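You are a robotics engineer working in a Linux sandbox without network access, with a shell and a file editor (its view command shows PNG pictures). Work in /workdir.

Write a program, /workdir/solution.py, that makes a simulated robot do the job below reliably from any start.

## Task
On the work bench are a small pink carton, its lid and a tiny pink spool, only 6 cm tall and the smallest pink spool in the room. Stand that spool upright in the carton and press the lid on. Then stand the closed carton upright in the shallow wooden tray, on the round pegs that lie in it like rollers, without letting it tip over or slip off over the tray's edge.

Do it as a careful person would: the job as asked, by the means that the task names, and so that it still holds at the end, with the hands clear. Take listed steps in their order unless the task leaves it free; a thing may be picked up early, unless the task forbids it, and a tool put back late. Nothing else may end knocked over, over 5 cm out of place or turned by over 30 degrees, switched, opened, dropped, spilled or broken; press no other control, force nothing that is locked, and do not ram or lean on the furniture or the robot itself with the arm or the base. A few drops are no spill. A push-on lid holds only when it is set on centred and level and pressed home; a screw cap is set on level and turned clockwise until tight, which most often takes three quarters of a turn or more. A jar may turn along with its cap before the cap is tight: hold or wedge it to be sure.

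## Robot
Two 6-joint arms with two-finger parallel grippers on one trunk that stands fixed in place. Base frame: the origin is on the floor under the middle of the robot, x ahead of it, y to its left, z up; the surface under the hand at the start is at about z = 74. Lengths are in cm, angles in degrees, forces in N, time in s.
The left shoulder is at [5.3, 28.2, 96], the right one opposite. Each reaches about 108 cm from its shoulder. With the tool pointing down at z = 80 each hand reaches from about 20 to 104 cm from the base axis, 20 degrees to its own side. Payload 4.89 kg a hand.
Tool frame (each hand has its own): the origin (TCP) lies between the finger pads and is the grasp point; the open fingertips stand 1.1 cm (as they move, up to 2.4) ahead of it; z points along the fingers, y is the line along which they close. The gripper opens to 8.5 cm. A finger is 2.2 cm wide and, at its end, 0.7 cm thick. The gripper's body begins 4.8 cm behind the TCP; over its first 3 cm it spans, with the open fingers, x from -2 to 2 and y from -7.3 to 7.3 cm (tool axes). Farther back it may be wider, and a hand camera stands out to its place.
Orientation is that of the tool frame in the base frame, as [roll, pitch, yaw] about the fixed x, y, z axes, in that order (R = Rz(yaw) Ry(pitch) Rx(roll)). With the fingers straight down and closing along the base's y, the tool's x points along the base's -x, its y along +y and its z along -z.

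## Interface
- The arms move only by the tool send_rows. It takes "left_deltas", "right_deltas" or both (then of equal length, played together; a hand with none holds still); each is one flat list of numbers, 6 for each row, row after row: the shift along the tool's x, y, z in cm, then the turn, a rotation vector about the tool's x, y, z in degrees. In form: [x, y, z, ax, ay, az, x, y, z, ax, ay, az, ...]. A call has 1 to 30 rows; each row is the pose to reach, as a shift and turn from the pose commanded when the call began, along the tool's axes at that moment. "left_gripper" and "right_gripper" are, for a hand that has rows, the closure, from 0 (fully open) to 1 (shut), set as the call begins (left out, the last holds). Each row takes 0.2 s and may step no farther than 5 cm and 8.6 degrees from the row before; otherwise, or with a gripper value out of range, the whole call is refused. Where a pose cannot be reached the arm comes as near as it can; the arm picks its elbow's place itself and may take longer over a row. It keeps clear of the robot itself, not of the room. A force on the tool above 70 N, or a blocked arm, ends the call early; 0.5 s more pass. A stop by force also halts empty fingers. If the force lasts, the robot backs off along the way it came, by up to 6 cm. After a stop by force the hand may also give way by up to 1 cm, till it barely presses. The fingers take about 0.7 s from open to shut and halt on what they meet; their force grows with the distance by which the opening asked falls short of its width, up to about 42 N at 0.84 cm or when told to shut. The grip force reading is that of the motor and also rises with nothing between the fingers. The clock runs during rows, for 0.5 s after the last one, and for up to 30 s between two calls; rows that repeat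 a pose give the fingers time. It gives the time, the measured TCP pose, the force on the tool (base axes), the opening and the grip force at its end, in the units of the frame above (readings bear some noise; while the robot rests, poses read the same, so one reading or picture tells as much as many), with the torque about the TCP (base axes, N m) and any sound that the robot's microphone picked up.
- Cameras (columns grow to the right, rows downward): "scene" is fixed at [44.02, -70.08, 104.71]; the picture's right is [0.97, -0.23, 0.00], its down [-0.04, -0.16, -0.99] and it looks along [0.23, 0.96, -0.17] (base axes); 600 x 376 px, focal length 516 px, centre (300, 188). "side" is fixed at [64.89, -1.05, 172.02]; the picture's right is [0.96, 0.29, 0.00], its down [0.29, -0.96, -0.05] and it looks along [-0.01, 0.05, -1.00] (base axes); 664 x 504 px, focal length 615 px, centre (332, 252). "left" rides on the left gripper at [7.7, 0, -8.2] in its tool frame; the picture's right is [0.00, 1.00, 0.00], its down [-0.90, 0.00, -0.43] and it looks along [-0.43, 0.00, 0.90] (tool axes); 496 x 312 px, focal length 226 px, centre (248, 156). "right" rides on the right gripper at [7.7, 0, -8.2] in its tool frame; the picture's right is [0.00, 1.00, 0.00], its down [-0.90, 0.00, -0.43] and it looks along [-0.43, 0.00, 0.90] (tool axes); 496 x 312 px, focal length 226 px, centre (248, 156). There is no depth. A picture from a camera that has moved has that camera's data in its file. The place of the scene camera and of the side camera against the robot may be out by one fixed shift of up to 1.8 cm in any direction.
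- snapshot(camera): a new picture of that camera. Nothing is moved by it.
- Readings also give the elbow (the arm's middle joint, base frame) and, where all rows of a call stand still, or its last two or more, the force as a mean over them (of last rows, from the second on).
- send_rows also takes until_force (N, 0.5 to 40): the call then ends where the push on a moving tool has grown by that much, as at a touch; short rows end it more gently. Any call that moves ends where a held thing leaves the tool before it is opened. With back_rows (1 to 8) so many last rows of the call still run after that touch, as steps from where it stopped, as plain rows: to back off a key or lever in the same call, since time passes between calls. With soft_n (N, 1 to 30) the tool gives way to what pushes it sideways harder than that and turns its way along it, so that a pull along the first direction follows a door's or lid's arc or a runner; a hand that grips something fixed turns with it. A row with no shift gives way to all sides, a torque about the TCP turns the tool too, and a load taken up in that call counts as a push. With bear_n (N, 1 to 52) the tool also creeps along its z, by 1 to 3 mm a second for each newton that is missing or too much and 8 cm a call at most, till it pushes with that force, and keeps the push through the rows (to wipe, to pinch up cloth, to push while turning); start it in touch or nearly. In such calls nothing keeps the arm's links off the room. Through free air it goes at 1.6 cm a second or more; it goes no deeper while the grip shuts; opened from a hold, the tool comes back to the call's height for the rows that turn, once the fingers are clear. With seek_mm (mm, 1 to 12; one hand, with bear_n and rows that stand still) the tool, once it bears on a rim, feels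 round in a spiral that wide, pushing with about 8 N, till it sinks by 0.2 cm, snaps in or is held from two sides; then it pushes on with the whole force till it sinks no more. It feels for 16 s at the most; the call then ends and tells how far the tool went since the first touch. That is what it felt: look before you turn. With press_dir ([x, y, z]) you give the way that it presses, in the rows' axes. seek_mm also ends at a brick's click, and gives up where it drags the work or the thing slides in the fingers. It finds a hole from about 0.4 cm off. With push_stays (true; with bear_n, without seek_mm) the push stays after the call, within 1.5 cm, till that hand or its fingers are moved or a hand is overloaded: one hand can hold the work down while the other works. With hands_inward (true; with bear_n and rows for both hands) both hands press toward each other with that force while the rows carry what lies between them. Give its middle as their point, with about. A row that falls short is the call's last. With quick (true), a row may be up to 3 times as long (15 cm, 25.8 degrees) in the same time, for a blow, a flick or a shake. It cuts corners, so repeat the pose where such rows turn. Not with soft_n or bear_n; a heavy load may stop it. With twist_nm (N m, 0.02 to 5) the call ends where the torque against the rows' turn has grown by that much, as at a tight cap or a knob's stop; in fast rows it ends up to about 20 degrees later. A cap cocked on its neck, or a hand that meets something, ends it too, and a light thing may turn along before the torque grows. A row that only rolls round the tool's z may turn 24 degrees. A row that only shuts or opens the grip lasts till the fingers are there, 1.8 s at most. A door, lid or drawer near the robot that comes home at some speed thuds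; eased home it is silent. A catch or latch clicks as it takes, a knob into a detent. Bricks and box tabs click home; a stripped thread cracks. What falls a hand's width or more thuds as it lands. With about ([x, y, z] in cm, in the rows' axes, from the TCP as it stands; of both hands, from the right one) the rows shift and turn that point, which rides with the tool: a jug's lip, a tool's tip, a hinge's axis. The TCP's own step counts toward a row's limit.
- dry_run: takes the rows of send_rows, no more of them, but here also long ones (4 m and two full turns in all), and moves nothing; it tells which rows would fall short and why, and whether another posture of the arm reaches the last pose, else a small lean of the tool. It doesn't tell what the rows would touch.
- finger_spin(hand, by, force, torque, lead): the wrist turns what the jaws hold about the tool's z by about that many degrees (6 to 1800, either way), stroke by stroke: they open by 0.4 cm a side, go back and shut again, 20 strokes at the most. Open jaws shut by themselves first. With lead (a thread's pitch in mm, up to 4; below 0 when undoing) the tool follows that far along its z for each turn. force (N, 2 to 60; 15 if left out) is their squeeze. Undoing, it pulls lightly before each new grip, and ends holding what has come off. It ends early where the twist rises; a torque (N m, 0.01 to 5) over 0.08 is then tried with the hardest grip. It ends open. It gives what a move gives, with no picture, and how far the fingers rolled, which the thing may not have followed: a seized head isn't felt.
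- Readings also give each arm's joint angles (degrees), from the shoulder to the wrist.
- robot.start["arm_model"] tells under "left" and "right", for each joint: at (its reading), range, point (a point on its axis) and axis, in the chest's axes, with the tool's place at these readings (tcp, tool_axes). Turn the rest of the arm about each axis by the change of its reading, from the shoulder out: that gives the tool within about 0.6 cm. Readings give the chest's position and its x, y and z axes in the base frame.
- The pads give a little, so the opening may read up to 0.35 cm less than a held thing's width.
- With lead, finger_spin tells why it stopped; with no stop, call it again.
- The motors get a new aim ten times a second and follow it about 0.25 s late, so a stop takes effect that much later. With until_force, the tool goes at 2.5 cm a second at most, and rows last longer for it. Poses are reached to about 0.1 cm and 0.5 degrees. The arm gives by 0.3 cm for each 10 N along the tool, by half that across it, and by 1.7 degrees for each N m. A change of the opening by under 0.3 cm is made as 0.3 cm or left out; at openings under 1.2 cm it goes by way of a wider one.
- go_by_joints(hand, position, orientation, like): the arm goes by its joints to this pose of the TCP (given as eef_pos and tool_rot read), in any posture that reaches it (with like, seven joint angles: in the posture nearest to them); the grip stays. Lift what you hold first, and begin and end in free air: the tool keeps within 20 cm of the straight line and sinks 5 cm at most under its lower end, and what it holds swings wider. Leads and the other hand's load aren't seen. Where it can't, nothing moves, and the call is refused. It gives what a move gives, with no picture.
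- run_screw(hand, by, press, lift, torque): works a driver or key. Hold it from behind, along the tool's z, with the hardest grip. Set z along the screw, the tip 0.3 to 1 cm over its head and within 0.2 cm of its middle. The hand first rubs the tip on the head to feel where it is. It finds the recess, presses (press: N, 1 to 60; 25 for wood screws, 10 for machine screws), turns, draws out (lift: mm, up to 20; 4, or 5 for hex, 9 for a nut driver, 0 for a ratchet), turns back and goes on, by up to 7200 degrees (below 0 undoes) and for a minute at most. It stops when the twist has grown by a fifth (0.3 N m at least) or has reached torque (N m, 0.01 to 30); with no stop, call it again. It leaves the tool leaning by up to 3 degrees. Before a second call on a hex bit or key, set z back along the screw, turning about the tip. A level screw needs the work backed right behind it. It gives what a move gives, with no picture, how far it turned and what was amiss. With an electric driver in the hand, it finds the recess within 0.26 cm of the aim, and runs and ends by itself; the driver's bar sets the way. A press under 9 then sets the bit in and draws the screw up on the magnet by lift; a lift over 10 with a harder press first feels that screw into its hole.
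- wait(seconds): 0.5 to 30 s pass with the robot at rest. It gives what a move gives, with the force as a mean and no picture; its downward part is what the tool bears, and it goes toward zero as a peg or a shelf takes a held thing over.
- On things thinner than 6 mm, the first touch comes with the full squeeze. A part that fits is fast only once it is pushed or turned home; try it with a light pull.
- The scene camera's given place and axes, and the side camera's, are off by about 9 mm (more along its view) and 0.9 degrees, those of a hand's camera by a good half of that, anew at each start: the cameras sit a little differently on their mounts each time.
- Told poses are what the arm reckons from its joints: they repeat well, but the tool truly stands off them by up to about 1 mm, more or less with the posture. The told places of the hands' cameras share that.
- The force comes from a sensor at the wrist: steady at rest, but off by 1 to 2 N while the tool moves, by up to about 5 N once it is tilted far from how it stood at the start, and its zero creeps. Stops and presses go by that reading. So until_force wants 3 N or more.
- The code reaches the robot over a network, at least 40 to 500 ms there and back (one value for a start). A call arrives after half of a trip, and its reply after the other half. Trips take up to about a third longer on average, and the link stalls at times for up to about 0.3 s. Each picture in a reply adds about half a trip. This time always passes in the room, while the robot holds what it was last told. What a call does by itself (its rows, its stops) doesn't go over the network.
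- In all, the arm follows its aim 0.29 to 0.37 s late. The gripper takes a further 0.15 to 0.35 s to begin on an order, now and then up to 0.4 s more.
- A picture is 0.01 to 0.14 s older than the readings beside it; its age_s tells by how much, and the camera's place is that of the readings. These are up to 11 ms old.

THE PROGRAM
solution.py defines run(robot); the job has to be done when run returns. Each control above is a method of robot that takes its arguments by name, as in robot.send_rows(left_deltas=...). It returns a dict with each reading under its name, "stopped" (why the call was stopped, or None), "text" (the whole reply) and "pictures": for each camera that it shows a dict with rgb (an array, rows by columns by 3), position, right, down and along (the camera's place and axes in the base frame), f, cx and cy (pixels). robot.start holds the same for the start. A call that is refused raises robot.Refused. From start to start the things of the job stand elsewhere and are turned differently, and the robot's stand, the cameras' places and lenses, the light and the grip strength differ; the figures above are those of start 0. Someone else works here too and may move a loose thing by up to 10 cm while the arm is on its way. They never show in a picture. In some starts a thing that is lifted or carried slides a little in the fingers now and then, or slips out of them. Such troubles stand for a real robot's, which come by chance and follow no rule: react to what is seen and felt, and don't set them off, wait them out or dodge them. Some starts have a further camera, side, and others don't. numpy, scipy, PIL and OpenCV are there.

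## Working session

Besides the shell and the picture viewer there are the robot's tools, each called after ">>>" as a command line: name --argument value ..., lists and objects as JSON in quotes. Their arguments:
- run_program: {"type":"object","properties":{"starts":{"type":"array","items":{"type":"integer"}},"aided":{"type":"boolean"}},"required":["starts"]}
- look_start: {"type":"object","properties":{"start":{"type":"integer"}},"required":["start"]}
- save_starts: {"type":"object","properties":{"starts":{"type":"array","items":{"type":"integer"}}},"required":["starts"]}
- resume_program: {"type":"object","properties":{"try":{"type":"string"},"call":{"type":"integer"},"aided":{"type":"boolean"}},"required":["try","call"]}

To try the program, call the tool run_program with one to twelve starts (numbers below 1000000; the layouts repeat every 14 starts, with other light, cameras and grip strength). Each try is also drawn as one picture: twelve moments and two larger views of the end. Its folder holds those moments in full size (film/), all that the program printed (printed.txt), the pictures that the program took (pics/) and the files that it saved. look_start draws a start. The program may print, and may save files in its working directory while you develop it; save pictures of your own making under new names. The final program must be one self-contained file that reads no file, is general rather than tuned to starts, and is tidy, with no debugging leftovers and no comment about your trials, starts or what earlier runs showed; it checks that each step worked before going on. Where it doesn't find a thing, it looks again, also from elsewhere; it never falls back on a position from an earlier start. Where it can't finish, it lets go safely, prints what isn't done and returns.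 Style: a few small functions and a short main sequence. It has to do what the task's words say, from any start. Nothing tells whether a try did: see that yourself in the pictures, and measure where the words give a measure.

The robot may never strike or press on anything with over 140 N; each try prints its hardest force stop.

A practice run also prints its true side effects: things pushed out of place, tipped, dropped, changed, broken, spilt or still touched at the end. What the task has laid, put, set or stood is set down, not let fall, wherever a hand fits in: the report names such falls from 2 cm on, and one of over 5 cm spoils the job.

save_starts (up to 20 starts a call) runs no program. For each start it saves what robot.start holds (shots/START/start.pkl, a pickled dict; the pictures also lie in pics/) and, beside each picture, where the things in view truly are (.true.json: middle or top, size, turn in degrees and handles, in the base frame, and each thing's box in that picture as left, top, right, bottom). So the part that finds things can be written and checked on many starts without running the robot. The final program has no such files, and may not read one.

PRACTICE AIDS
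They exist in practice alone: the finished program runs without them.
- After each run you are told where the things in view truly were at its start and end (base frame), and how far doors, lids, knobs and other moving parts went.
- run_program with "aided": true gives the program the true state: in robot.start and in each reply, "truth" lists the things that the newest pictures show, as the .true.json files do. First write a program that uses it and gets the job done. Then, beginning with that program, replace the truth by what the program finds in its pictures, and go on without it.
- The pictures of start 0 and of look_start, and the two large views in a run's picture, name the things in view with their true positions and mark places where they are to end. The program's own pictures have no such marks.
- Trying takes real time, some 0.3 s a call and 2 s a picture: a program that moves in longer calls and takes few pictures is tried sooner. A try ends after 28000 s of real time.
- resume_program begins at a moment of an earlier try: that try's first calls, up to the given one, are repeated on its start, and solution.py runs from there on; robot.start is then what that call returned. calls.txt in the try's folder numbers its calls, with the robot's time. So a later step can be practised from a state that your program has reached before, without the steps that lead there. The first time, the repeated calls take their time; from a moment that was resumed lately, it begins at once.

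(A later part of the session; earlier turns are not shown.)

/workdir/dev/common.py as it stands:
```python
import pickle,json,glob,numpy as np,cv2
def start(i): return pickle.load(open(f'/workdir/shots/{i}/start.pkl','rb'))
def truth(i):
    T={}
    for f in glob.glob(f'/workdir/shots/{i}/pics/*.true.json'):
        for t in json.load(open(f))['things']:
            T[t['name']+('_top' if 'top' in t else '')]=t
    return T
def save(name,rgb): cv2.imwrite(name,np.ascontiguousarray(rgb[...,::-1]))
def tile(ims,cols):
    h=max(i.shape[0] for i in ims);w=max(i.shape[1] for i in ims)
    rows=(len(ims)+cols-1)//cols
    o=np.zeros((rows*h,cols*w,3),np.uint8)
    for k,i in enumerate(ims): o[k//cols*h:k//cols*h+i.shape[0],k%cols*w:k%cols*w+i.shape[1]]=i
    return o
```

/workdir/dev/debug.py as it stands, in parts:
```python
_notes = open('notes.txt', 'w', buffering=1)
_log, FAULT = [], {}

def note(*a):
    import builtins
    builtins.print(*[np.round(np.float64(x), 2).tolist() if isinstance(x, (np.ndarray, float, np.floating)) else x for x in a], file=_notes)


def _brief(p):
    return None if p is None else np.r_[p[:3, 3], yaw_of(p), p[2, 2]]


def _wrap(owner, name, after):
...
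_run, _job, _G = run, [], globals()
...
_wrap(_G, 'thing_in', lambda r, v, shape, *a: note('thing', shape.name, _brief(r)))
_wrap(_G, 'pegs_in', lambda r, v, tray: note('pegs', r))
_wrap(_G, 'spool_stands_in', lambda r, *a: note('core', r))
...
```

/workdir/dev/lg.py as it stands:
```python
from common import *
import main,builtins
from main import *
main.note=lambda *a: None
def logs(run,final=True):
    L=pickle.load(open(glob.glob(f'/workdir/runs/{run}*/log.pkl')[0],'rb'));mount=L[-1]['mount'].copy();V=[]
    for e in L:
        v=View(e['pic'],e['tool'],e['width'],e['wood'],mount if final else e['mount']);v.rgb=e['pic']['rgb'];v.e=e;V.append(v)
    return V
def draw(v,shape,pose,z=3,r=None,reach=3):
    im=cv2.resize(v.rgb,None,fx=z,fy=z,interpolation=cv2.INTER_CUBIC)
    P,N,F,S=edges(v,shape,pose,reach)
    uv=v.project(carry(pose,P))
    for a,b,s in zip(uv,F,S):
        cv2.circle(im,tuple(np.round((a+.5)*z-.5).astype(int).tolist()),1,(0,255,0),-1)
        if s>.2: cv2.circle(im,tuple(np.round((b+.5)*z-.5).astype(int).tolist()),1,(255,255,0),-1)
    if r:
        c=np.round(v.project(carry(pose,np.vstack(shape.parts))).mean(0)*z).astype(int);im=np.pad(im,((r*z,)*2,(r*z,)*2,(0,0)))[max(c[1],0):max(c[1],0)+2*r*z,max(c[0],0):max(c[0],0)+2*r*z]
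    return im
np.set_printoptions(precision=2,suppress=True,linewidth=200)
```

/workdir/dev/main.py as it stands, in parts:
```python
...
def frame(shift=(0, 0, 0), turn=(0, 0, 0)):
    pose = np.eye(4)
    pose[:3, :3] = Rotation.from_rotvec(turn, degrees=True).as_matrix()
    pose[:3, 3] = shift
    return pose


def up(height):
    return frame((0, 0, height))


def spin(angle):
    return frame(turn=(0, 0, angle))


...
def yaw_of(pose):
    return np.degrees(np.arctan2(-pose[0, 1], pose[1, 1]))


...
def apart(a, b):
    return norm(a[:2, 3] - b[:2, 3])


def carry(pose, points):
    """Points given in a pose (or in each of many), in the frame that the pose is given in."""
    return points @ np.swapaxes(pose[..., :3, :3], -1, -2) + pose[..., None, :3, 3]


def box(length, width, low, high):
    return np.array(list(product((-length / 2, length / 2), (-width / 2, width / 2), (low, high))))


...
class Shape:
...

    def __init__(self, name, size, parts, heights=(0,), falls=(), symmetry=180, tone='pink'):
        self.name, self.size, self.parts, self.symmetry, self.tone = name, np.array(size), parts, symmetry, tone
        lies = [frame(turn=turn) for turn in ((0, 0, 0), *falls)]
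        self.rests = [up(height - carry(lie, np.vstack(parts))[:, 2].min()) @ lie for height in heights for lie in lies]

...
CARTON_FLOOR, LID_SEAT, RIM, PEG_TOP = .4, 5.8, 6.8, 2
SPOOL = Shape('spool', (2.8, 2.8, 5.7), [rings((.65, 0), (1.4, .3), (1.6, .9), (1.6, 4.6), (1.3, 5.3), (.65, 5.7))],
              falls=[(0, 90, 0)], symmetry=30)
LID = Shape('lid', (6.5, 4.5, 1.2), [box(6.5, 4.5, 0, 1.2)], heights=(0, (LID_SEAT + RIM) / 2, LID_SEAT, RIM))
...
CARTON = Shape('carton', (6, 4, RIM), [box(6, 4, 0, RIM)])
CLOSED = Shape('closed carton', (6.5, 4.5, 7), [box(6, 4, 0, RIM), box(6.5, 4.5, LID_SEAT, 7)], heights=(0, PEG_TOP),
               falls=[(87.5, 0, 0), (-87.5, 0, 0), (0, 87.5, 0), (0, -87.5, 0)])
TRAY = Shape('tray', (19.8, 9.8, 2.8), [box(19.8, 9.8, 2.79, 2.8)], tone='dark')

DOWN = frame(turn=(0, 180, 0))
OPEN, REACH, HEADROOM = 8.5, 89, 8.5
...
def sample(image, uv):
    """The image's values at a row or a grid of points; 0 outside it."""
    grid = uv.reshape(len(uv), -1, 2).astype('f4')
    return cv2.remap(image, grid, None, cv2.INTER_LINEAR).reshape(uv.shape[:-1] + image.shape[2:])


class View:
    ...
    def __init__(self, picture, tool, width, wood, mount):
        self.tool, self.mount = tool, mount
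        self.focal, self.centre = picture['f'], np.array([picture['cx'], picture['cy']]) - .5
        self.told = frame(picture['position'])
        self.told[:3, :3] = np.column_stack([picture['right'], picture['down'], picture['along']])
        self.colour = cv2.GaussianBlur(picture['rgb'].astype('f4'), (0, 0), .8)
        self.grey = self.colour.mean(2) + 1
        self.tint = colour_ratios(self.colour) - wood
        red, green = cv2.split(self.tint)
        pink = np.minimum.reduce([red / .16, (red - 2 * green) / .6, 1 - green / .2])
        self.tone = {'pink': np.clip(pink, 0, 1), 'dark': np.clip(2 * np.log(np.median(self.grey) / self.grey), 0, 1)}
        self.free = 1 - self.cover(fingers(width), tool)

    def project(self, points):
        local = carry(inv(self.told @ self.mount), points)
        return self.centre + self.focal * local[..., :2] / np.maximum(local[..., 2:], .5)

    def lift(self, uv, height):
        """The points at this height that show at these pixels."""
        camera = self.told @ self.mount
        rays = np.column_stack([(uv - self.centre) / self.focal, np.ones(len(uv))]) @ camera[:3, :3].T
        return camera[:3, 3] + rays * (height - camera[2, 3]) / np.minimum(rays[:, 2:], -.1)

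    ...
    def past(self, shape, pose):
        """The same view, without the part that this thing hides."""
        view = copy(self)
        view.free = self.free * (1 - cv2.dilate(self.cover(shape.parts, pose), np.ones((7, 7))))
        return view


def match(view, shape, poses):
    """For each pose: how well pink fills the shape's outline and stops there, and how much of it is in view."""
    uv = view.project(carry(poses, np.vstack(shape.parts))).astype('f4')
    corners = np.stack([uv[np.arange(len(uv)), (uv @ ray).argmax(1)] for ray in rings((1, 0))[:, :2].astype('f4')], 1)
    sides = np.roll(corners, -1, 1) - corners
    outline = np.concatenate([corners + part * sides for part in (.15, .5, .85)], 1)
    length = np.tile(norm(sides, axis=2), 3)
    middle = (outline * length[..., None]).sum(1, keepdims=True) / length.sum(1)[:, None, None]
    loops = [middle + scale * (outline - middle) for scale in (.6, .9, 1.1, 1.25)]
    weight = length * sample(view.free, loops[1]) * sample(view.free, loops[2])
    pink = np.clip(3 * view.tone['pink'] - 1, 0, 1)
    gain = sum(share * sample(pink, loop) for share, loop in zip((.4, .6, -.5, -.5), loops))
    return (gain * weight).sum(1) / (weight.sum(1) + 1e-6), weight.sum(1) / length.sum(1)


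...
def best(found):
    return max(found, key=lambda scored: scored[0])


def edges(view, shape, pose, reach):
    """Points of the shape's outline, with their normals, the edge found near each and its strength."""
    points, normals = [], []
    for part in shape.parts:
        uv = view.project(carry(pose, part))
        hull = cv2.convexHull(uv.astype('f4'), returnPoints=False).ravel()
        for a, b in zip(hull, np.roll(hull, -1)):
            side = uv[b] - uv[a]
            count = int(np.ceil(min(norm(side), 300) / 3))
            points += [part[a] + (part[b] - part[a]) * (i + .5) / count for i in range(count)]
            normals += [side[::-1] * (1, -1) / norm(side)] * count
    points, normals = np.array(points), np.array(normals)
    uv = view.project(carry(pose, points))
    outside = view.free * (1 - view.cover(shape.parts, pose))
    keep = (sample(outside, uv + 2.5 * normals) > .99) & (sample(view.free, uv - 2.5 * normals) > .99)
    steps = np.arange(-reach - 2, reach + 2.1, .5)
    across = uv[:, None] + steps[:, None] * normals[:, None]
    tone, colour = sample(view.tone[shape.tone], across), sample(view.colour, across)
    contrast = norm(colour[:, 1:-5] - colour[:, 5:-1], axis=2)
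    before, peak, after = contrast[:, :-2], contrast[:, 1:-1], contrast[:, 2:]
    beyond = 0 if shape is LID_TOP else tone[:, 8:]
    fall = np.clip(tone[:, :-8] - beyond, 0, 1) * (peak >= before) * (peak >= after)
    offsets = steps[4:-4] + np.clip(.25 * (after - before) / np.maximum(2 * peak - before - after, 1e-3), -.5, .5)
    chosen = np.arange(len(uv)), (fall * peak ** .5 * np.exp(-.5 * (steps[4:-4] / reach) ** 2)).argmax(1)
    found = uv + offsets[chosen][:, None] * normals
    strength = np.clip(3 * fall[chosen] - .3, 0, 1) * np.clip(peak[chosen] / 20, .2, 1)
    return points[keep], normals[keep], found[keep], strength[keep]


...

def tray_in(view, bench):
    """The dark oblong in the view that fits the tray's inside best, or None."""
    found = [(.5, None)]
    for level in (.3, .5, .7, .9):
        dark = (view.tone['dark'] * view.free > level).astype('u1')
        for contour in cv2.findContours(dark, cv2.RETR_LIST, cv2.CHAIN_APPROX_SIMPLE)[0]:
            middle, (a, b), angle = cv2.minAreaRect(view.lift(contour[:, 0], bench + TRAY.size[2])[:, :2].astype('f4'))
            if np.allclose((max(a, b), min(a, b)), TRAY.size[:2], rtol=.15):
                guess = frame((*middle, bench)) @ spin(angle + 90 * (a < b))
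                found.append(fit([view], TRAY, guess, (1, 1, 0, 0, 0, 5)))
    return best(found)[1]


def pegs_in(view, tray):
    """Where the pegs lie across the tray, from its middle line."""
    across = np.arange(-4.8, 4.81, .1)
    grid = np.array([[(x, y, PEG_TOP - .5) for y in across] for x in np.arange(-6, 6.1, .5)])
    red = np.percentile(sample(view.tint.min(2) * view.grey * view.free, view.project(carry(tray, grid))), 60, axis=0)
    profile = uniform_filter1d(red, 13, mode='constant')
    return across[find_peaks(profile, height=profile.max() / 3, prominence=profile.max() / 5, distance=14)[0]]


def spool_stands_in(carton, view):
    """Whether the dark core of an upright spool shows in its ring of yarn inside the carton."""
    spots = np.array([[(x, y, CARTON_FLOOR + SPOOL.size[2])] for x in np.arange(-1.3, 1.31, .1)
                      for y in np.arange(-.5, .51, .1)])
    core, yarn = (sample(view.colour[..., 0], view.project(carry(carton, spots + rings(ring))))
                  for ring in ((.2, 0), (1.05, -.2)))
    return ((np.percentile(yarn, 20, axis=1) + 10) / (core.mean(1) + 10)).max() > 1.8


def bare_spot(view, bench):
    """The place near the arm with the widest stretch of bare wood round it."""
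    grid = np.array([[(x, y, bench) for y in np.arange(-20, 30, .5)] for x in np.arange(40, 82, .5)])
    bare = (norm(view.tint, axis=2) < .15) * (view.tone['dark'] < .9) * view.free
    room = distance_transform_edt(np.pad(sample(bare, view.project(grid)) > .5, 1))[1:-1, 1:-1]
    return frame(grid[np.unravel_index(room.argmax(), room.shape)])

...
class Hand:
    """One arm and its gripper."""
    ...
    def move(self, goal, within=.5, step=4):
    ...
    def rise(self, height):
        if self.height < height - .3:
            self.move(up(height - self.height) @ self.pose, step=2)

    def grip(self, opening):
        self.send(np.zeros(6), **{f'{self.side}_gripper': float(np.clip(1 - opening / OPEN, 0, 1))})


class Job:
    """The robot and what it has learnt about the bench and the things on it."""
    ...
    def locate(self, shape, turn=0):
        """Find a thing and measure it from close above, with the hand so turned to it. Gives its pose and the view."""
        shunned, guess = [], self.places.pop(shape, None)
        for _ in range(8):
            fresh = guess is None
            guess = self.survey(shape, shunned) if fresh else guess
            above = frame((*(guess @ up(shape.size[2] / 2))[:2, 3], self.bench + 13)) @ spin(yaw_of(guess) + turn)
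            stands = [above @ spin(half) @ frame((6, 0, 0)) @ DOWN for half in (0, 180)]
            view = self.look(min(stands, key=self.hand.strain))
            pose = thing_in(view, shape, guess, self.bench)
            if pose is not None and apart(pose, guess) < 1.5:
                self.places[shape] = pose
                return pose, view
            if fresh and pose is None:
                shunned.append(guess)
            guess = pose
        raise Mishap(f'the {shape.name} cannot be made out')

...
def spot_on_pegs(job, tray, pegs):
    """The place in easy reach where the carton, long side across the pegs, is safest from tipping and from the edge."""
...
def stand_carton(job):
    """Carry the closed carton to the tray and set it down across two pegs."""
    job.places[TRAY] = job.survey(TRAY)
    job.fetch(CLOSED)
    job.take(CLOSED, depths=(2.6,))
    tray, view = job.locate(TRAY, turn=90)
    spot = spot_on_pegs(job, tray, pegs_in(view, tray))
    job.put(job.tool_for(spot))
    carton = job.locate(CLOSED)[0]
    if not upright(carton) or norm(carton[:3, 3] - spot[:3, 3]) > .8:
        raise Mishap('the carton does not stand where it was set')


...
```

View /workdir/dev/m1.png

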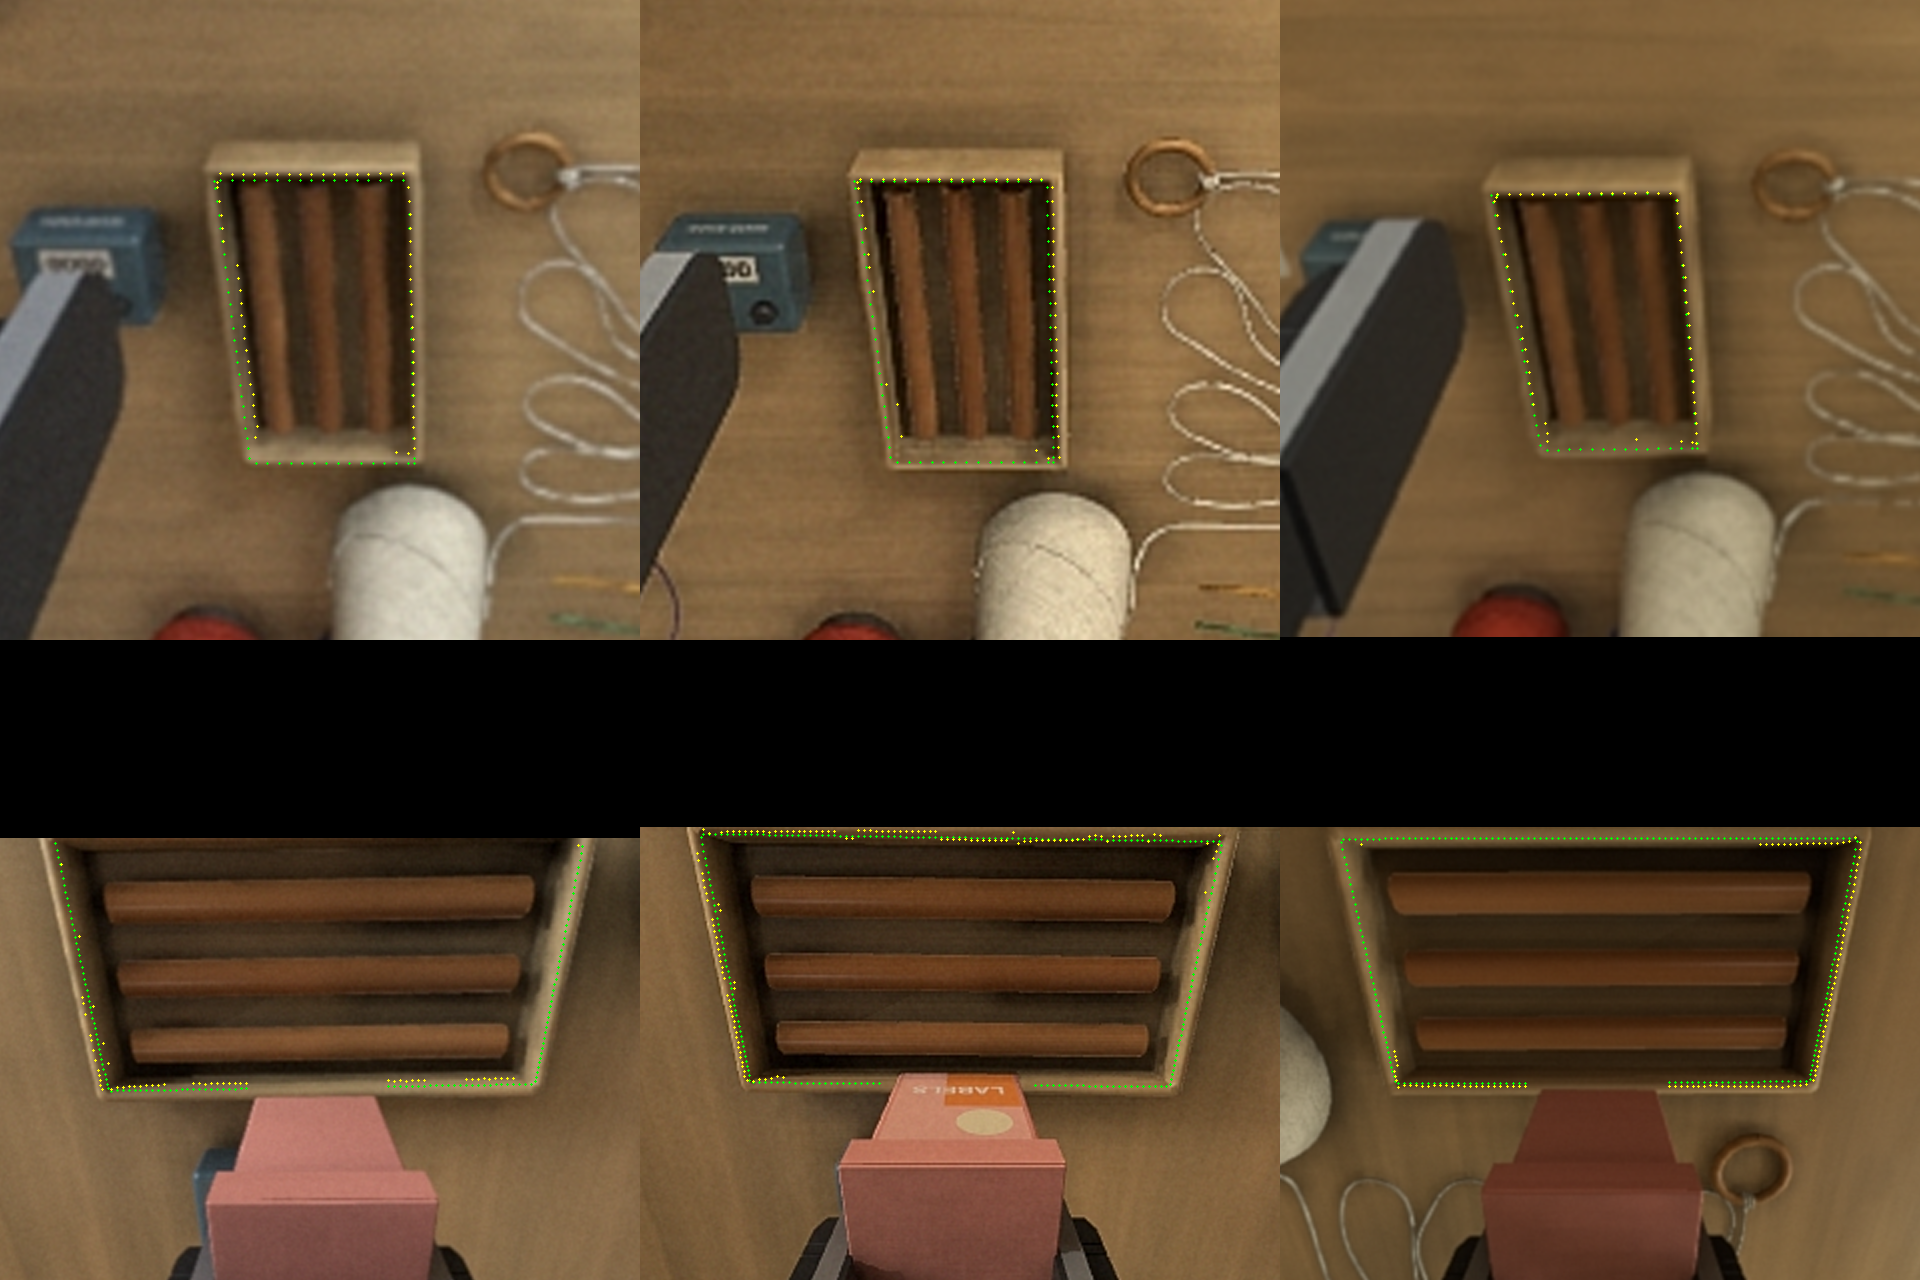

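```bash
cd /workdir/dev && cat > t13.py <<'EOF'
from lg import *
TR={0:(86.5,17.5)}
def peg_profile(view,tray):
    across=np.arange(-4.8,4.81,.1)
    uv=view.project(carry(tray,np.array([[(x,y,PEG_TOP-.5) for y in across] for x in np.arange(-7,7.1,.5)])))
    seen=sample(view.free,uv)
    red=np.clip(view.tint.min(2),0,.2)*view.grey/np.median(view.grey)*view.free
    profile=uniform_filter1d(sample(red.astype('f4'),uv).sum(0)/(seen.sum(0)+1),9,mode='nearest')
    peaks,about=find_peaks(profile,prominence=.01,distance=14,width=(7,22))
    return across[np.round((about['left_ips']+about['right_ips'])/2).astype(int)],about['prominences'],about['widths']
def cands(view,bench):
    for level in (.3,.5,.7,.9):
        dark=(view.tone['dark']*view.free>level).astype('u1')
        for contour in cv2.findContours(dark,cv2.RETR_LIST,cv2.CHAIN_APPROX_SIMPLE)[0]:
            middle,(a,b),angle=cv2.minAreaRect(view.lift(contour[:,0],bench+1.6)[:,:2].astype('f4'))
            if np.allclose((max(a,b),min(a,b)),TRAY.size[:2],rtol=.17):
                yield level,frame((*middle,bench))@spin(angle+90*(a<b)),max(a,b),min(a,b)
import os,sys
fs=[];F=[]
for d in sorted(glob.glob('/workdir/runs/01[1-4]_*')):
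    run=os.path.basename(d)
    V=logs(run);fs.append(V[0].focal)
    txt=open(d+'/notes.txt').read()
    if 'pegs' not in txt: continue
    out=[]
    for k,v in enumerate(V):
        if v.tool[2,3]<105 and v.e['held']!='closed carton': continue
        if v.e['held']: v=v.past(CLOSED if 'carton' in v.e['held'] else SPOOL,v.tool@v.e['in_hand'])
        C=[]
        for level,p,a,b in cands(v,74):
            pegs,pr,w=peg_profile(v,p)
            t=np.array([81.5+5*np.clip(round((p[0,3]-81.5)/5),0,2),12.5+5*np.clip(round((p[1,3]-12.5)/5),0,2)])
            e=p[:2,3]-t;ok=norm(e)<2 and abs((yaw_of(p)+90)%180-90)<8
            C.append((pr.sum(),ok,e,(yaw_of(p)+90)%180-90,len(pegs),pr,np.sort(carry(p,np.array([(0,y,0) for y in pegs]).reshape(-1,3))[:,1])-t[1]))
            if not ok: F.append((round(pr.sum(),3),len(pegs),run,k,p[:2,3].round(0)))
        first=norm(v.tool[:2,3]-(60,24))<1;close=apart(v.tool,frame((86,17,0)))<15 and v.e['held']
        if (first and not out) or close:
            c=max(C,key=lambda c:c[0]) if C else None
            out.append(f"{'close' if close else 'far'} "+('NONE' if c is None else f'{c[0]:.2f} {c[1]} {c[2]} {c[3]:.1f} {c[6]}'))
    print(run[4:],int(V[0].focal),' | '.join(out))
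print(sorted(F,key=lambda f:-f[0])[:8],min(fs),max(fs))
EOF
python t13.py
```

```text
start20 225 far 0.25 True [ 0.93 -0.05] 0.3 [-2.95 -0.05  3.05] | close 0.00 False [  7.09 -21.04] -45.2 [] | close 0.36 True [-0.17 -0.13] 0.1 [-3.03 -0.03  2.97]
start21 225 far 0.24 True [-0.04  0.05] 1.7 [-3.14 -0.05  2.95] | close 0.35 True [-0.24 -0.1 ] 0.4 [-3.2 -0.1  2.9]
start22 225 far 0.24 True [-0.17 -0.02] 2.5 [-3.21 -0.12  2.88] | close 0.35 True [-0.17 -0.05] 0.3 [-3.15 -0.15  2.85]
start23 225 far 0.20 True [ 1.26 -0.16] 0.1 [-3.16 -0.06  2.94] | close 0.32 True [-0.16 -0.07] 0.3 [-3.27 -0.27  2.73]
start24 225 far 0.18 True [ 0.47 -0.1 ] 0.2 [-3.   0.1  3. ] | close 0.29 True [-0.09  0.01] 0.3 [-3.19 -0.19  2.91]
start25 225 far 0.21 True [1.11 0.11] 0.1 [-3.09  0.01  3.01] | close 0.31 True [-0.08  0.04] 0.1 [-2.96 -0.06  2.94]
start27 225 far 0.25 True [ 0.35 -0.21] 0.6 [-3.21 -0.11  2.89] | close 0.36 True [-0.2  -0.04] 0.7 [-3.24 -0.24  2.76]
start28 225 far 0.19 True [ 0.41 -0.3 ] -0.4 [-3.3 -0.1  2.9] | close 0.30 True [-0.25  0.09] 0.2 [-3.31 -0.21  2.79]
start29 225 far 0.22 True [ 0.37 -0.16] 0.2 [-3.06 -0.06  2.84] | close 0.30 True [-0.09 -0.11] 0.2 [-3.21 -0.31  2.69]
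start30 225 far 0.22 True [ 0.36 -0.31] -0.4 [-3.01 -0.01  2.89] | close 0.36 True [-0.16 -0.08] 0.2 [-3.08 -0.08  2.82]
start31 225 far 0.18 True [-0.17 -0.06] 0.1 [-2.96  0.04  3.04] | close 0.30 True [-0.22 -0.04] 0.3 [-3.14 -0.14  2.86]
start33 225 far 0.23 True [0.18 0.01] 1.3 [-3.19 -0.19  2.91] | close 0.35 True [-0.09 -0.02] 0.2 [-3.12 -0.12  2.88]
start34 225 far 0.20 True [ 0.64 -0.02] 0.8 [-3.12 -0.02  2.98] | close 0.00 False [  6.88 -20.47] -45.1 [] | close 0.32 True [-0.12 -0.02] 0.1 [-3.12 -0.12  2.78]
start35 225 far 0.17 True [ 0.54 -0.1 ] 0.8 [-3.1 -0.1  2.9] | close 0.26 True [-0.11  0.01] 0.0 [-3.19 -0.29  2.71]
start36 225 far 0.21 True [ 0.12 -0.3 ] 0.2 [-2.9  0.   2.9] | close 0.31 True [-0.16 -0.1 ] 0.3 [-3.1 -0.2  2.8]
start37 225 far 0.24 True [0.86 0.05] 0.4 [-2.85  0.25  3.15] | close 0.37 True [-0.13 -0.06] -0.1 [-3.06 -0.06  2.94]
start38 225 far 0.25 True [ 0.31 -0.18] 0.3 [-3.08  0.02  2.92] | close 0.38 True [-0.07 -0.16] -0.2 [-3.16 -0.16  2.84]
start39 225 far 0.23 True [-0.2  -0.07] -0.1 [-3.07  0.03  3.03] | close 0.39 True [-0.24 -0.17] 0.1 [-3.17 -0.17  2.83]
start40 225 far 0.18 True [ 0.75 -0.1 ] 0.6 [-3.2  0.   2.9] | close 0.28 True [-0.1   0.02] 0.6 [-3.28 -0.28  2.72]
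start31 225 far 0.18 True [-0.13 -0.15] -0.0 [-3.05 -0.05  2.95] | close 0.00 False [16.    0.53] 6.7 [] | close 0.31 True [-0.28 -0.14] -0.9 [-3.14 -0.14  2.86]
start32 225 far 0.20 True [ 0.69 -0.27] 0.1 [-2.97  0.03  3.03] | close 0.31 True [-0.14  0.16] 0.2 [-3.14 -0.04  2.86]
start37 225 far 0.24 True [0.82 0.02] 0.5 [-2.88  0.22  3.12] | close 0.35 True [-0.1   0.03] 0.1 [-2.97  0.03  2.93]
[(np.float64(0.112), 2, '012_start25', 2, array([88., 24.])), (np.float64(0.112), 2, '012_start25', 18, array([88., 24.])), (np.float64(0.111), 2, '012_start25', 2, array([88., 24.])), (np.float64(0.105), 2, '012_start25', 14, array([88., 24.])), (np.float64(0.062), 2, '012_start27', 16, array([84., 72.])), (np.float64(0.044), 2, '012_start27', 28, array([ 45., -19.])), (np.float64(0.04), 2, '014_start37', 29, array([99., 17.])), (np.float64(0.032), 2, '014_start32', 12, array([50., 55.]))] 225.7 225.7
```

```bash
cd /workdir && python - <<'EOF'
s=open('dev/main.py').read()
def rep(a,b,n=1):
    global s
    assert s.count(a)==n,(s.count(a),a)
    s=s.replace(a,b)
a=s.index('def tray_in(');b=s.index('def spool_stands_in')
s=s[:a]+'''def pegs_in(view, tray):
    """How plainly red-brown pegs show along the tray, and where they lie across it, from its middle line."""
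    across = np.arange(-4.8, 4.81, .1)
    uv = view.project(carry(tray, np.array([[(x, y, PEG_TOP - .5) for y in across] for x in np.arange(-7, 7.1, .5)])))
    brown = np.clip(view.tint.min(2), 0, .2) * view.grey / np.median(view.grey)
    profile = sample(brown * view.free, uv).sum(0) / (sample(view.free, uv).sum(0) + 1)
    pegs = find_peaks(uniform_filter1d(profile, 9, mode='nearest'), prominence=.01, distance=14, width=(7, 22))[1]
    return pegs['prominences'].sum(), across[0] + .1 * (pegs['left_ips'] + pegs['right_ips']) / 2


def tray_in(view, bench):
    """The pose of the dark oblong of the tray's size in which pegs show most plainly, or None."""
    found = [(.1, None)]
    for level in (.3, .5, .7, .9):
        dark = (view.dark * view.free > level).astype('u1')
        for contour in cv2.findContours(dark, cv2.RETR_LIST, cv2.CHAIN_APPROX_SIMPLE)[0]:
            middle, (a, b), angle = cv2.minAreaRect(view.lift(contour[:, 0], bench + 1.6)[:, :2].astype('f4'))
            if np.allclose((max(a, b), min(a, b)), TRAY.size[:2], rtol=.17):
                tray = frame((*middle, bench)) @ spin(angle + 90 * (a < b))
                found.append((pegs_in(view, tray)[0], tray))
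    return best(found)[1]


'''+s[b:]
rep("symmetry=180, tone='pink'):","symmetry=180):")
rep("self.name, self.size, self.parts, self.symmetry, self.tone = name, np.array(size), parts, symmetry, tone","self.name, self.size, self.parts, self.symmetry = name, np.array(size), parts, symmetry")
rep("[box(19.8, 9.8, 2.79, 2.8)], tone='dark')","[box(19.8, 9.8, 0, 2.8)])")
rep("""        pink = np.minimum.reduce([red / .16, (red - 2 * green) / .6, 1 - green / .2])
        self.tone = {'pink': np.clip(pink, 0, 1), 'dark': np.clip(2 * np.log(np.median(self.grey) / self.grey), 0, 1)}
""","""        self.pink = np.clip(np.minimum.reduce([red / .16, (red - 2 * green) / .6, 1 - green / .2]), 0, 1)
        self.dark = 2 * np.log(np.median(self.grey) / self.grey)
""")
rep("view.tone['pink']","view.pink",2)
rep("view.tone['dark']","view.dark")
rep("tone, colour = sample(view.tone[shape.tone], across)","pink, colour = sample(view.pink, across)")
rep("else tone[:, 8:]","else pink[:, 8:]")
rep("np.clip(tone[:, :-8]","np.clip(pink[:, :-8]")
rep("self.bench + 13)) @ spin","self.bench + 13.5)) @ spin")
rep("frame((6, 0, 0)) @ DOWN","frame((5.5, 0, 0)) @ DOWN")
rep("spot_on_pegs(job, tray, pegs_in(view, tray))","spot_on_pegs(job, tray, pegs_in(view, tray)[1])")
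open('dev/main.py','w').write(s)
d=open('dev/debug.py').read()
d=d.replace("note('pegs', r))","note('pegs', r[0], r[1], _brief(tray)))").replace("_log, FAULT = [], {}","_log = []")
open('dev/debug.py','w').write(d)
EOF
cat > dev/faults.py <<'EOF'


def _once(key, seen=set()):
    fresh = key not in seen
    seen.add(key)
    return fresh


def _drop(job):
    note('## FAULT drop', job.held.name, _brief(job.hand.pose))
    job.hand.grip(OPEN)
    job.hand.grip(0)


def _inject(fault):
    kind, _, name = fault.partition(':')
    shape = {'spool': SPOOL, 'lid': LID, 'closed': CLOSED, 'carton': CARTON}[name]
    take, travel, lower, fetch, real_grips = Job.take, Job.travel, Hand.lower, Job.fetch, grips
    if kind in ('drop', 'tumble'):
        def new_travel(job, goal):
            if job.held is shape and _once(fault):
                job.hand.rise(job.clear_height)
                mid = job.hand.pose
                mid[:2, 3] = (mid[:2, 3] + goal[:2, 3]) / 2 if kind == 'drop' else (66, 4)
                job.hand.move(mid @ frame(turn=(0, -50 if kind == 'tumble' else 0, 0)))
                _drop(job)
            travel(job, goal)
        Job.travel = new_travel
    if kind == 'late':
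        def new_lower(hand, *a, **k):
            if _job[0].held is shape and _once(fault):
                hand.move(frame((.4, .3, 2)) @ hand.pose)
                _drop(_job[0])
            return lower(hand, *a, **k)
        Hand.lower = new_lower
    if kind == 'slide':
        def new_take(job, s, *a, **k):
            if s is shape and _once(fault):
                off = up(1.8) @ frame((.45, 0, -.25), (0, -9, 0)) @ up(-1.8)
                _G['grips'] = lambda *g: [(t @ off, w) for t, w in real_grips(*g)]
                look = job.look
                job.look = lambda: None
                take(job, s, *a, **k)
                del job.look
                _G['grips'] = real_grips
                note('## FAULT slide, true in hand', job.in_hand[:3, 3])
                job.in_hand = off @ job.in_hand
                return
            take(job, s, *a, **k)
        Job.take = new_take
    if kind == 'far':
        def new_fetch(job, s):
            if s is shape and _once(fault):
                _G['REACH'] = norm(job.locate(s)[0][:2, 3] - job.hand.shoulder) - 3
                try:
                    return fetch(job, s)
                finally:
                    _G['REACH'] = 89
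            return fetch(job, s)
        Job.fetch = new_fetch
        _wrap(_G, 'bare_spot', lambda *a: None)
        _wrap(Job, 'take', lambda *a, **k: _G.__setitem__('REACH', 89))


_plain_run = run


def run(robot):
    import os
    key = tuple(np.round(robot.start['left_eef_pos'], 2))
    faults = FAULTS[int(round(sum(key) * 100)) % len(FAULTS)]
    print('FAULTS', faults, os.getcwd())
    for fault in faults.split():
        _inject(fault)
    _plain_run(robot)
EOF
cat > dev/mk.sh <<'EOF'
#!/bin/bash
# usage: mk.sh ["faults" ...]
cd /workdir
cat dev/main.py dev/debug.py > solution.py
if [ $# -gt 0 ]; then cat dev/faults.py >> solution.py; printf '\n\nFAULTS = [' >> solution.py; for f in "$@"; do printf '"%s", ' "$f" >> solution.py; done; echo ']' >> solution.py; fi
EOF
chmod +x dev/mk.sh; dev/mk.sh "far:carton drop:spool drop:lid drop:closed"
```

```text
(no output)
```

>>> run_program --starts '[32,36,30]'

```text
start 32: the program ran to its end; ended at 373 s after 230 calls; force stops 0; side effects: none; picture: runs/015_start32/film.png
truly, at the start (base frame, cm): yarn spool middle [68.8, 4.8, 76.8], turned -19.0 degrees; label box top [57.3, -25.1, 74.4], turned 88.0 degrees; label box middle [57.3, -25.1, 77.4], turned 88.0 degrees; peg tray top [91.5, 12.5, 74.5], turned -90.0 degrees; start ring middle [82.8, 23.7, 74.3], turned -90.0 degrees; box lid middle [70.0, -18.0, 74.6], turned -90.0 degrees; spare peg middle [91.5, 15.3, 75.3], turned -90.0 degrees; zero key middle [89.2, 1.9, 77.5], slid to -0.0 (shut 0.0, open 0.4); spare peg middle [91.5, 12.3, 75.3], turned -90.0 degrees; peg tray middle [91.5, 12.5, 75.4], turned -90.0 degrees; spare peg middle [91.5, 9.3, 75.3], turned -90.0 degrees; old warp slip middle [86.5, -27.5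, 74.0], its own corners [[83.3, -20.9, 74.0], [82.2, -33.5, 74.0], [89.7, -34.2, 74.0], [90.8, -21.5, 74.0]], 100% lying open; end counter middle [88.0, 0.0, 75.7], turned -90.0 degrees; count key middle [89.2, -1.5, 77.5], slid to -0.0 (shut 0.0, open 0.4); pencil middle [90.0, -36.5, 74.4], turned -2.0 degrees; shuttle drawer middle [73.6, 25.7, 62.6], slid to 0.0 (shut 0.0, open 30.0)
truly, at the end (base frame, cm): yarn spool middle [89.1, 12.4, 79.3], turned -13.0 degrees; label box top [89.2, 13.7, 76.4], turned -179.0 degrees; label box middle [89.2, 13.7, 79.4], turned -179.0 degrees; peg tray top [91.5, 12.5, 74.5], turned -90.0 degrees; box lid middle [89.2, 13.7, 82.4], turned 0.0 degrees; spare peg middle [91.5, 15.3, 75.3], turned -90.0 degrees; spare peg middle [91.5, 12.3, 75.3], turned -90.0 degrees; peg tray middle [91.5, 12.5, 75.4], turned -90.0 degrees; spare peg middle [91.5, 9.3, 75.3], turned -90.0 degrees; start ring middle [82.8, 23.7, 74.3], turned -90.0 degrees; zero key middle [89.2, 1.9, 77.5], slid to -0.0 (shut 0.0, open 0.4); warp cone middle [110.0, 17.0, 82.0], turned -90.0 degrees; count key middle [89.2, -1.5, 77.5], slid to -0.0 (shut 0.0, open 0.4); end counter middle [88.0, 0.0, 75.7], turned -90.0 degrees; warp yarn middle [96.9, 41.5, 74.2]; yarn cone middle [122.5, 14.0, 81.0], turned -90.0 degrees
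truly, parts that move: zero key slides from 0 (shut) to 4 (open) mm: -0 at the start, -0 to -0 on the way, -0 at the end; count key slides from 0 (shut) to 4 (open) mm: -0 at the start, -0 to -0 on the way, -0 at the end; shuttle drawer slides from 0 (shut) to 300 (open) mm: 0 at the start, 0 to 0 on the way, 0 at the end; tool drawer slides from 0 (shut) to 300 (open) mm: 0 at the start, 0 to 0 on the way, 0 at the end
FAULTS far:carton drop:spool drop:lid drop:closed /workdir/runs/015_start32
stand_spool: the spool is not held as it should be
close_carton: the lid is not held as it should be
stand_carton: the closed carton is not held as it should be
Done.

start 36: the program ran to its end; ended at 311 s after 205 calls; force stops 0; side effects: none; picture: runs/015_start36/film.png
truly, at the start (base frame, cm): yarn spool middle [64.8, 20.0, 76.8], turned -39.0 degrees; label box top [53.0, -24.2, 74.4], turned -59.0 degrees; label box middle [53.0, -24.2, 77.4], turned -59.0 degrees; peg tray top [86.5, 12.5, 74.5], turned -90.0 degrees; box lid middle [65.0, -18.0, 74.6], turned -90.0 degrees; start ring middle [77.8, 23.7, 74.3], turned -90.0 degrees; zero key middle [84.2, 1.9, 77.5], slid to -0.0 (shut 0.0, open 0.4); old warp slip middle [81.5, -27.5, 74.0], its own corners [[78.3, -20.9, 74.0], [77.2, -33.5, 74.0], [84.7, -34.2, 74.0], [85.8, -21.5, 74.0]], 100% lying open; count key middle [84.2, -1.5, 77.5], slid to -0.0 (shut 0.0, open 0.4); end counter middle [83.0, 0.0, 75.7], turned -90.0 degrees; warp card middle [81.0, -13.0, 74.0], turned -86.0 degrees; spare peg middle [86.5, 12.3, 75.3], turned -90.0 degrees; spare peg middle [86.5, 9.3, 75.3], turned -90.0 degrees; spare peg middle [86.5, 15.3, 75.3], turned -90.0 degrees; peg tray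 middle [86.5, 12.5, 75.4], turned -90.0 degrees
truly, at the end (base frame, cm): yarn spool middle [86.0, 10.9, 79.3], turned 144.0 degrees; label box top [86.3, 10.9, 76.4], turned -179.0 degrees; label box middle [86.3, 10.9, 79.4], turned -179.0 degrees; peg tray top [86.5, 12.5, 74.5], turned -90.0 degrees; box lid middle [86.3, 10.9, 82.4], turned -180.0 degrees; zero key middle [84.2, 1.9, 77.5], slid to -0.0 (shut 0.0, open 0.4); count key middle [84.2, -1.5, 77.5], slid to -0.0 (shut 0.0, open 0.4); spare peg middle [86.5, 9.3, 75.3], turned -90.0 degrees; end counter middle [83.0, 0.0, 75.7], turned -90.0 degrees; spare peg middle [86.5, 12.3, 75.3], turned -90.0 degrees; peg tray middle [86.5, 12.5, 75.4], turned -90.0 degrees; spare peg middle [86.5, 15.3, 75.3], turned -90.0 degrees; warp cone middle [105.0, 17.0, 82.0], turned -90.0 degrees; warp card middle [81.0, -13.0, 74.0], turned -86.0 degrees; start ring middle [77.8, 23.7, 74.3], turned -90.0 degrees; leftover yarn middle [104.1, -18.4, 75.7]
truly, parts that move: zero key slides from 0 (shut) to 4 (open) mm: -0 at the start, -0 to -0 on the way, -0 at the end; count key slides from 0 (shut) to 4 (open) mm: -0 at the start, -0 to -0 on the way, -0 at the end; tool drawer slides from 0 (shut) to 300 (open) mm: 0 at the start, 0 to 0 on the way, 0 at the end; shuttle drawer slides from 0 (shut) to 300 (open) mm: 0 at the start, 0 to 0 on the way, 0 at the end
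FAULTS far:carton drop:spool drop:lid drop:closed /workdir/runs/015_start36
stand_spool: the spool is not held as it should be
close_carton: the lid is not held as it should be
stand_carton: the closed carton is not held as it should be
Done.

start 30: the program ran to its end; ended at 283 s after 160 calls; force stops 0; side effects: none; picture: runs/015_start30/film.png
truly, at the start (base frame, cm): yarn spool middle [58.6, 19.0, 76.8], turned 103.0 degrees; label box top [53.4, -12.5, 74.4], turned 169.0 degrees; label box middle [53.4, -12.5, 77.4], turned 169.0 degrees; peg tray top [86.5, 17.5, 74.5], turned -90.0 degrees; box lid middle [65.0, -13.0, 74.6], turned -90.0 degrees; old warp slip middle [81.5, -22.5, 74.0], its own corners [[78.3, -15.9, 74.0], [77.2, -28.5, 74.0], [84.7, -29.2, 74.0], [85.8, -16.5, 74.0]], 100% lying open; pencil middle [85.0, -31.5, 74.4], turned -2.0 degrees; warp card middle [81.0, -8.0, 74.0], turned -86.0 degrees; start ring middle [77.8, 28.7, 74.3], turned -90.0 degrees; count key middle [84.2, 3.5, 77.5], slid to -0.0 (shut 0.0, open 0.4); end counter middle [83.0, 5.0, 75.7], turned -90.0 degrees; zero key middle [84.2, 6.9, 77.5], slid to -0.0 (shut 0.0, open 0.4); woven sample middle [87.7, -45.2, 74.1], its own corners [[77.1, -34.4, 74.2], [77.6, -56.1, 74.1], [97.6, -55.7, 74.1], [97.1, -34.0, 74.1]], 100% lying open; spare peg middle [86.5, 20.3, 75.3], turned -90.0 degrees; spare peg middle [86.5, 17.3, 75.3], turned -90.0 degrees; peg tray middle [86.5, 17.5, 75.4], turned -90.0 degrees
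truly, at the end (base frame, cm): yarn spool middle [63.6, 4.9, 77.2], turned 131.0 degrees; label box top [63.5, 4.9, 74.4], turned 149.0 degrees; label box middle [63.5, 4.9, 77.4], turned 149.0 degrees; peg tray top [86.5, 17.5, 74.5], turned -90.0 degrees; box lid middle [65.8, -2.0, 74.6], turned -90.0 degrees; count key middle [84.2, 3.5, 77.5], slid to -0.0 (shut 0.0, open 0.4); zero key middle [84.2, 6.9, 77.5], slid to -0.0 (shut 0.0, open 0.4); end counter middle [83.0, 5.0, 75.7], turned -90.0 degrees; warp card middle [81.0, -8.0, 74.0], turned -86.0 degrees; spare peg middle [86.5, 14.3, 75.3], turned -90.0 degrees; old warp slip middle [81.5, -22.5, 74.0], its own corners [[78.3, -15.9, 74.0], [77.2, -28.5, 74.0], [84.7, -29.2, 74.0], [85.8, -16.5, 74.0]], 100% lying open; spare peg middle [86.5, 17.3, 75.3], turned -90.0 degrees; peg tray middle [86.5, 17.5, 75.4], turned -90.0 degrees; spare peg middle [86.5, 20.3, 75.3], turned -90.0 degrees; start ring middle [77.8, 28.7, 74.3], turned -90.0 degrees; pencil middle [85.0, -31.5, 74.4], turned -2.0 degrees
truly, parts that move: count key slides from 0 (shut) to 4 (open) mm: -0 at the start, -0 to -0 on the way, -0 at the end; zero key slides from 0 (shut) to 4 (open) mm: -0 at the start, -0 to -0 on the way, -0 at the end; tool drawer slides from 0 (shut) to 300 (open) mm: 0 at the start, 0 to 0 on the way, 0 at the end; shuttle drawer slides from 0 (shut) to 300 (open) mm: 0 at the start, 0 to 0 on the way, 0 at the end
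FAULTS far:carton drop:spool drop:lid drop:closed /workdir/runs/015_start30
stand_spool: the spool is not held as it should be
close_carton: the lid is not held as it should be
close_carton: the fingers met something on the way to the lid
close_carton: the fingers met something on the way to the lid
close_carton: the fingers met something on the way to the lid
Not done: press the lid on, stand the carton on the pegs
```

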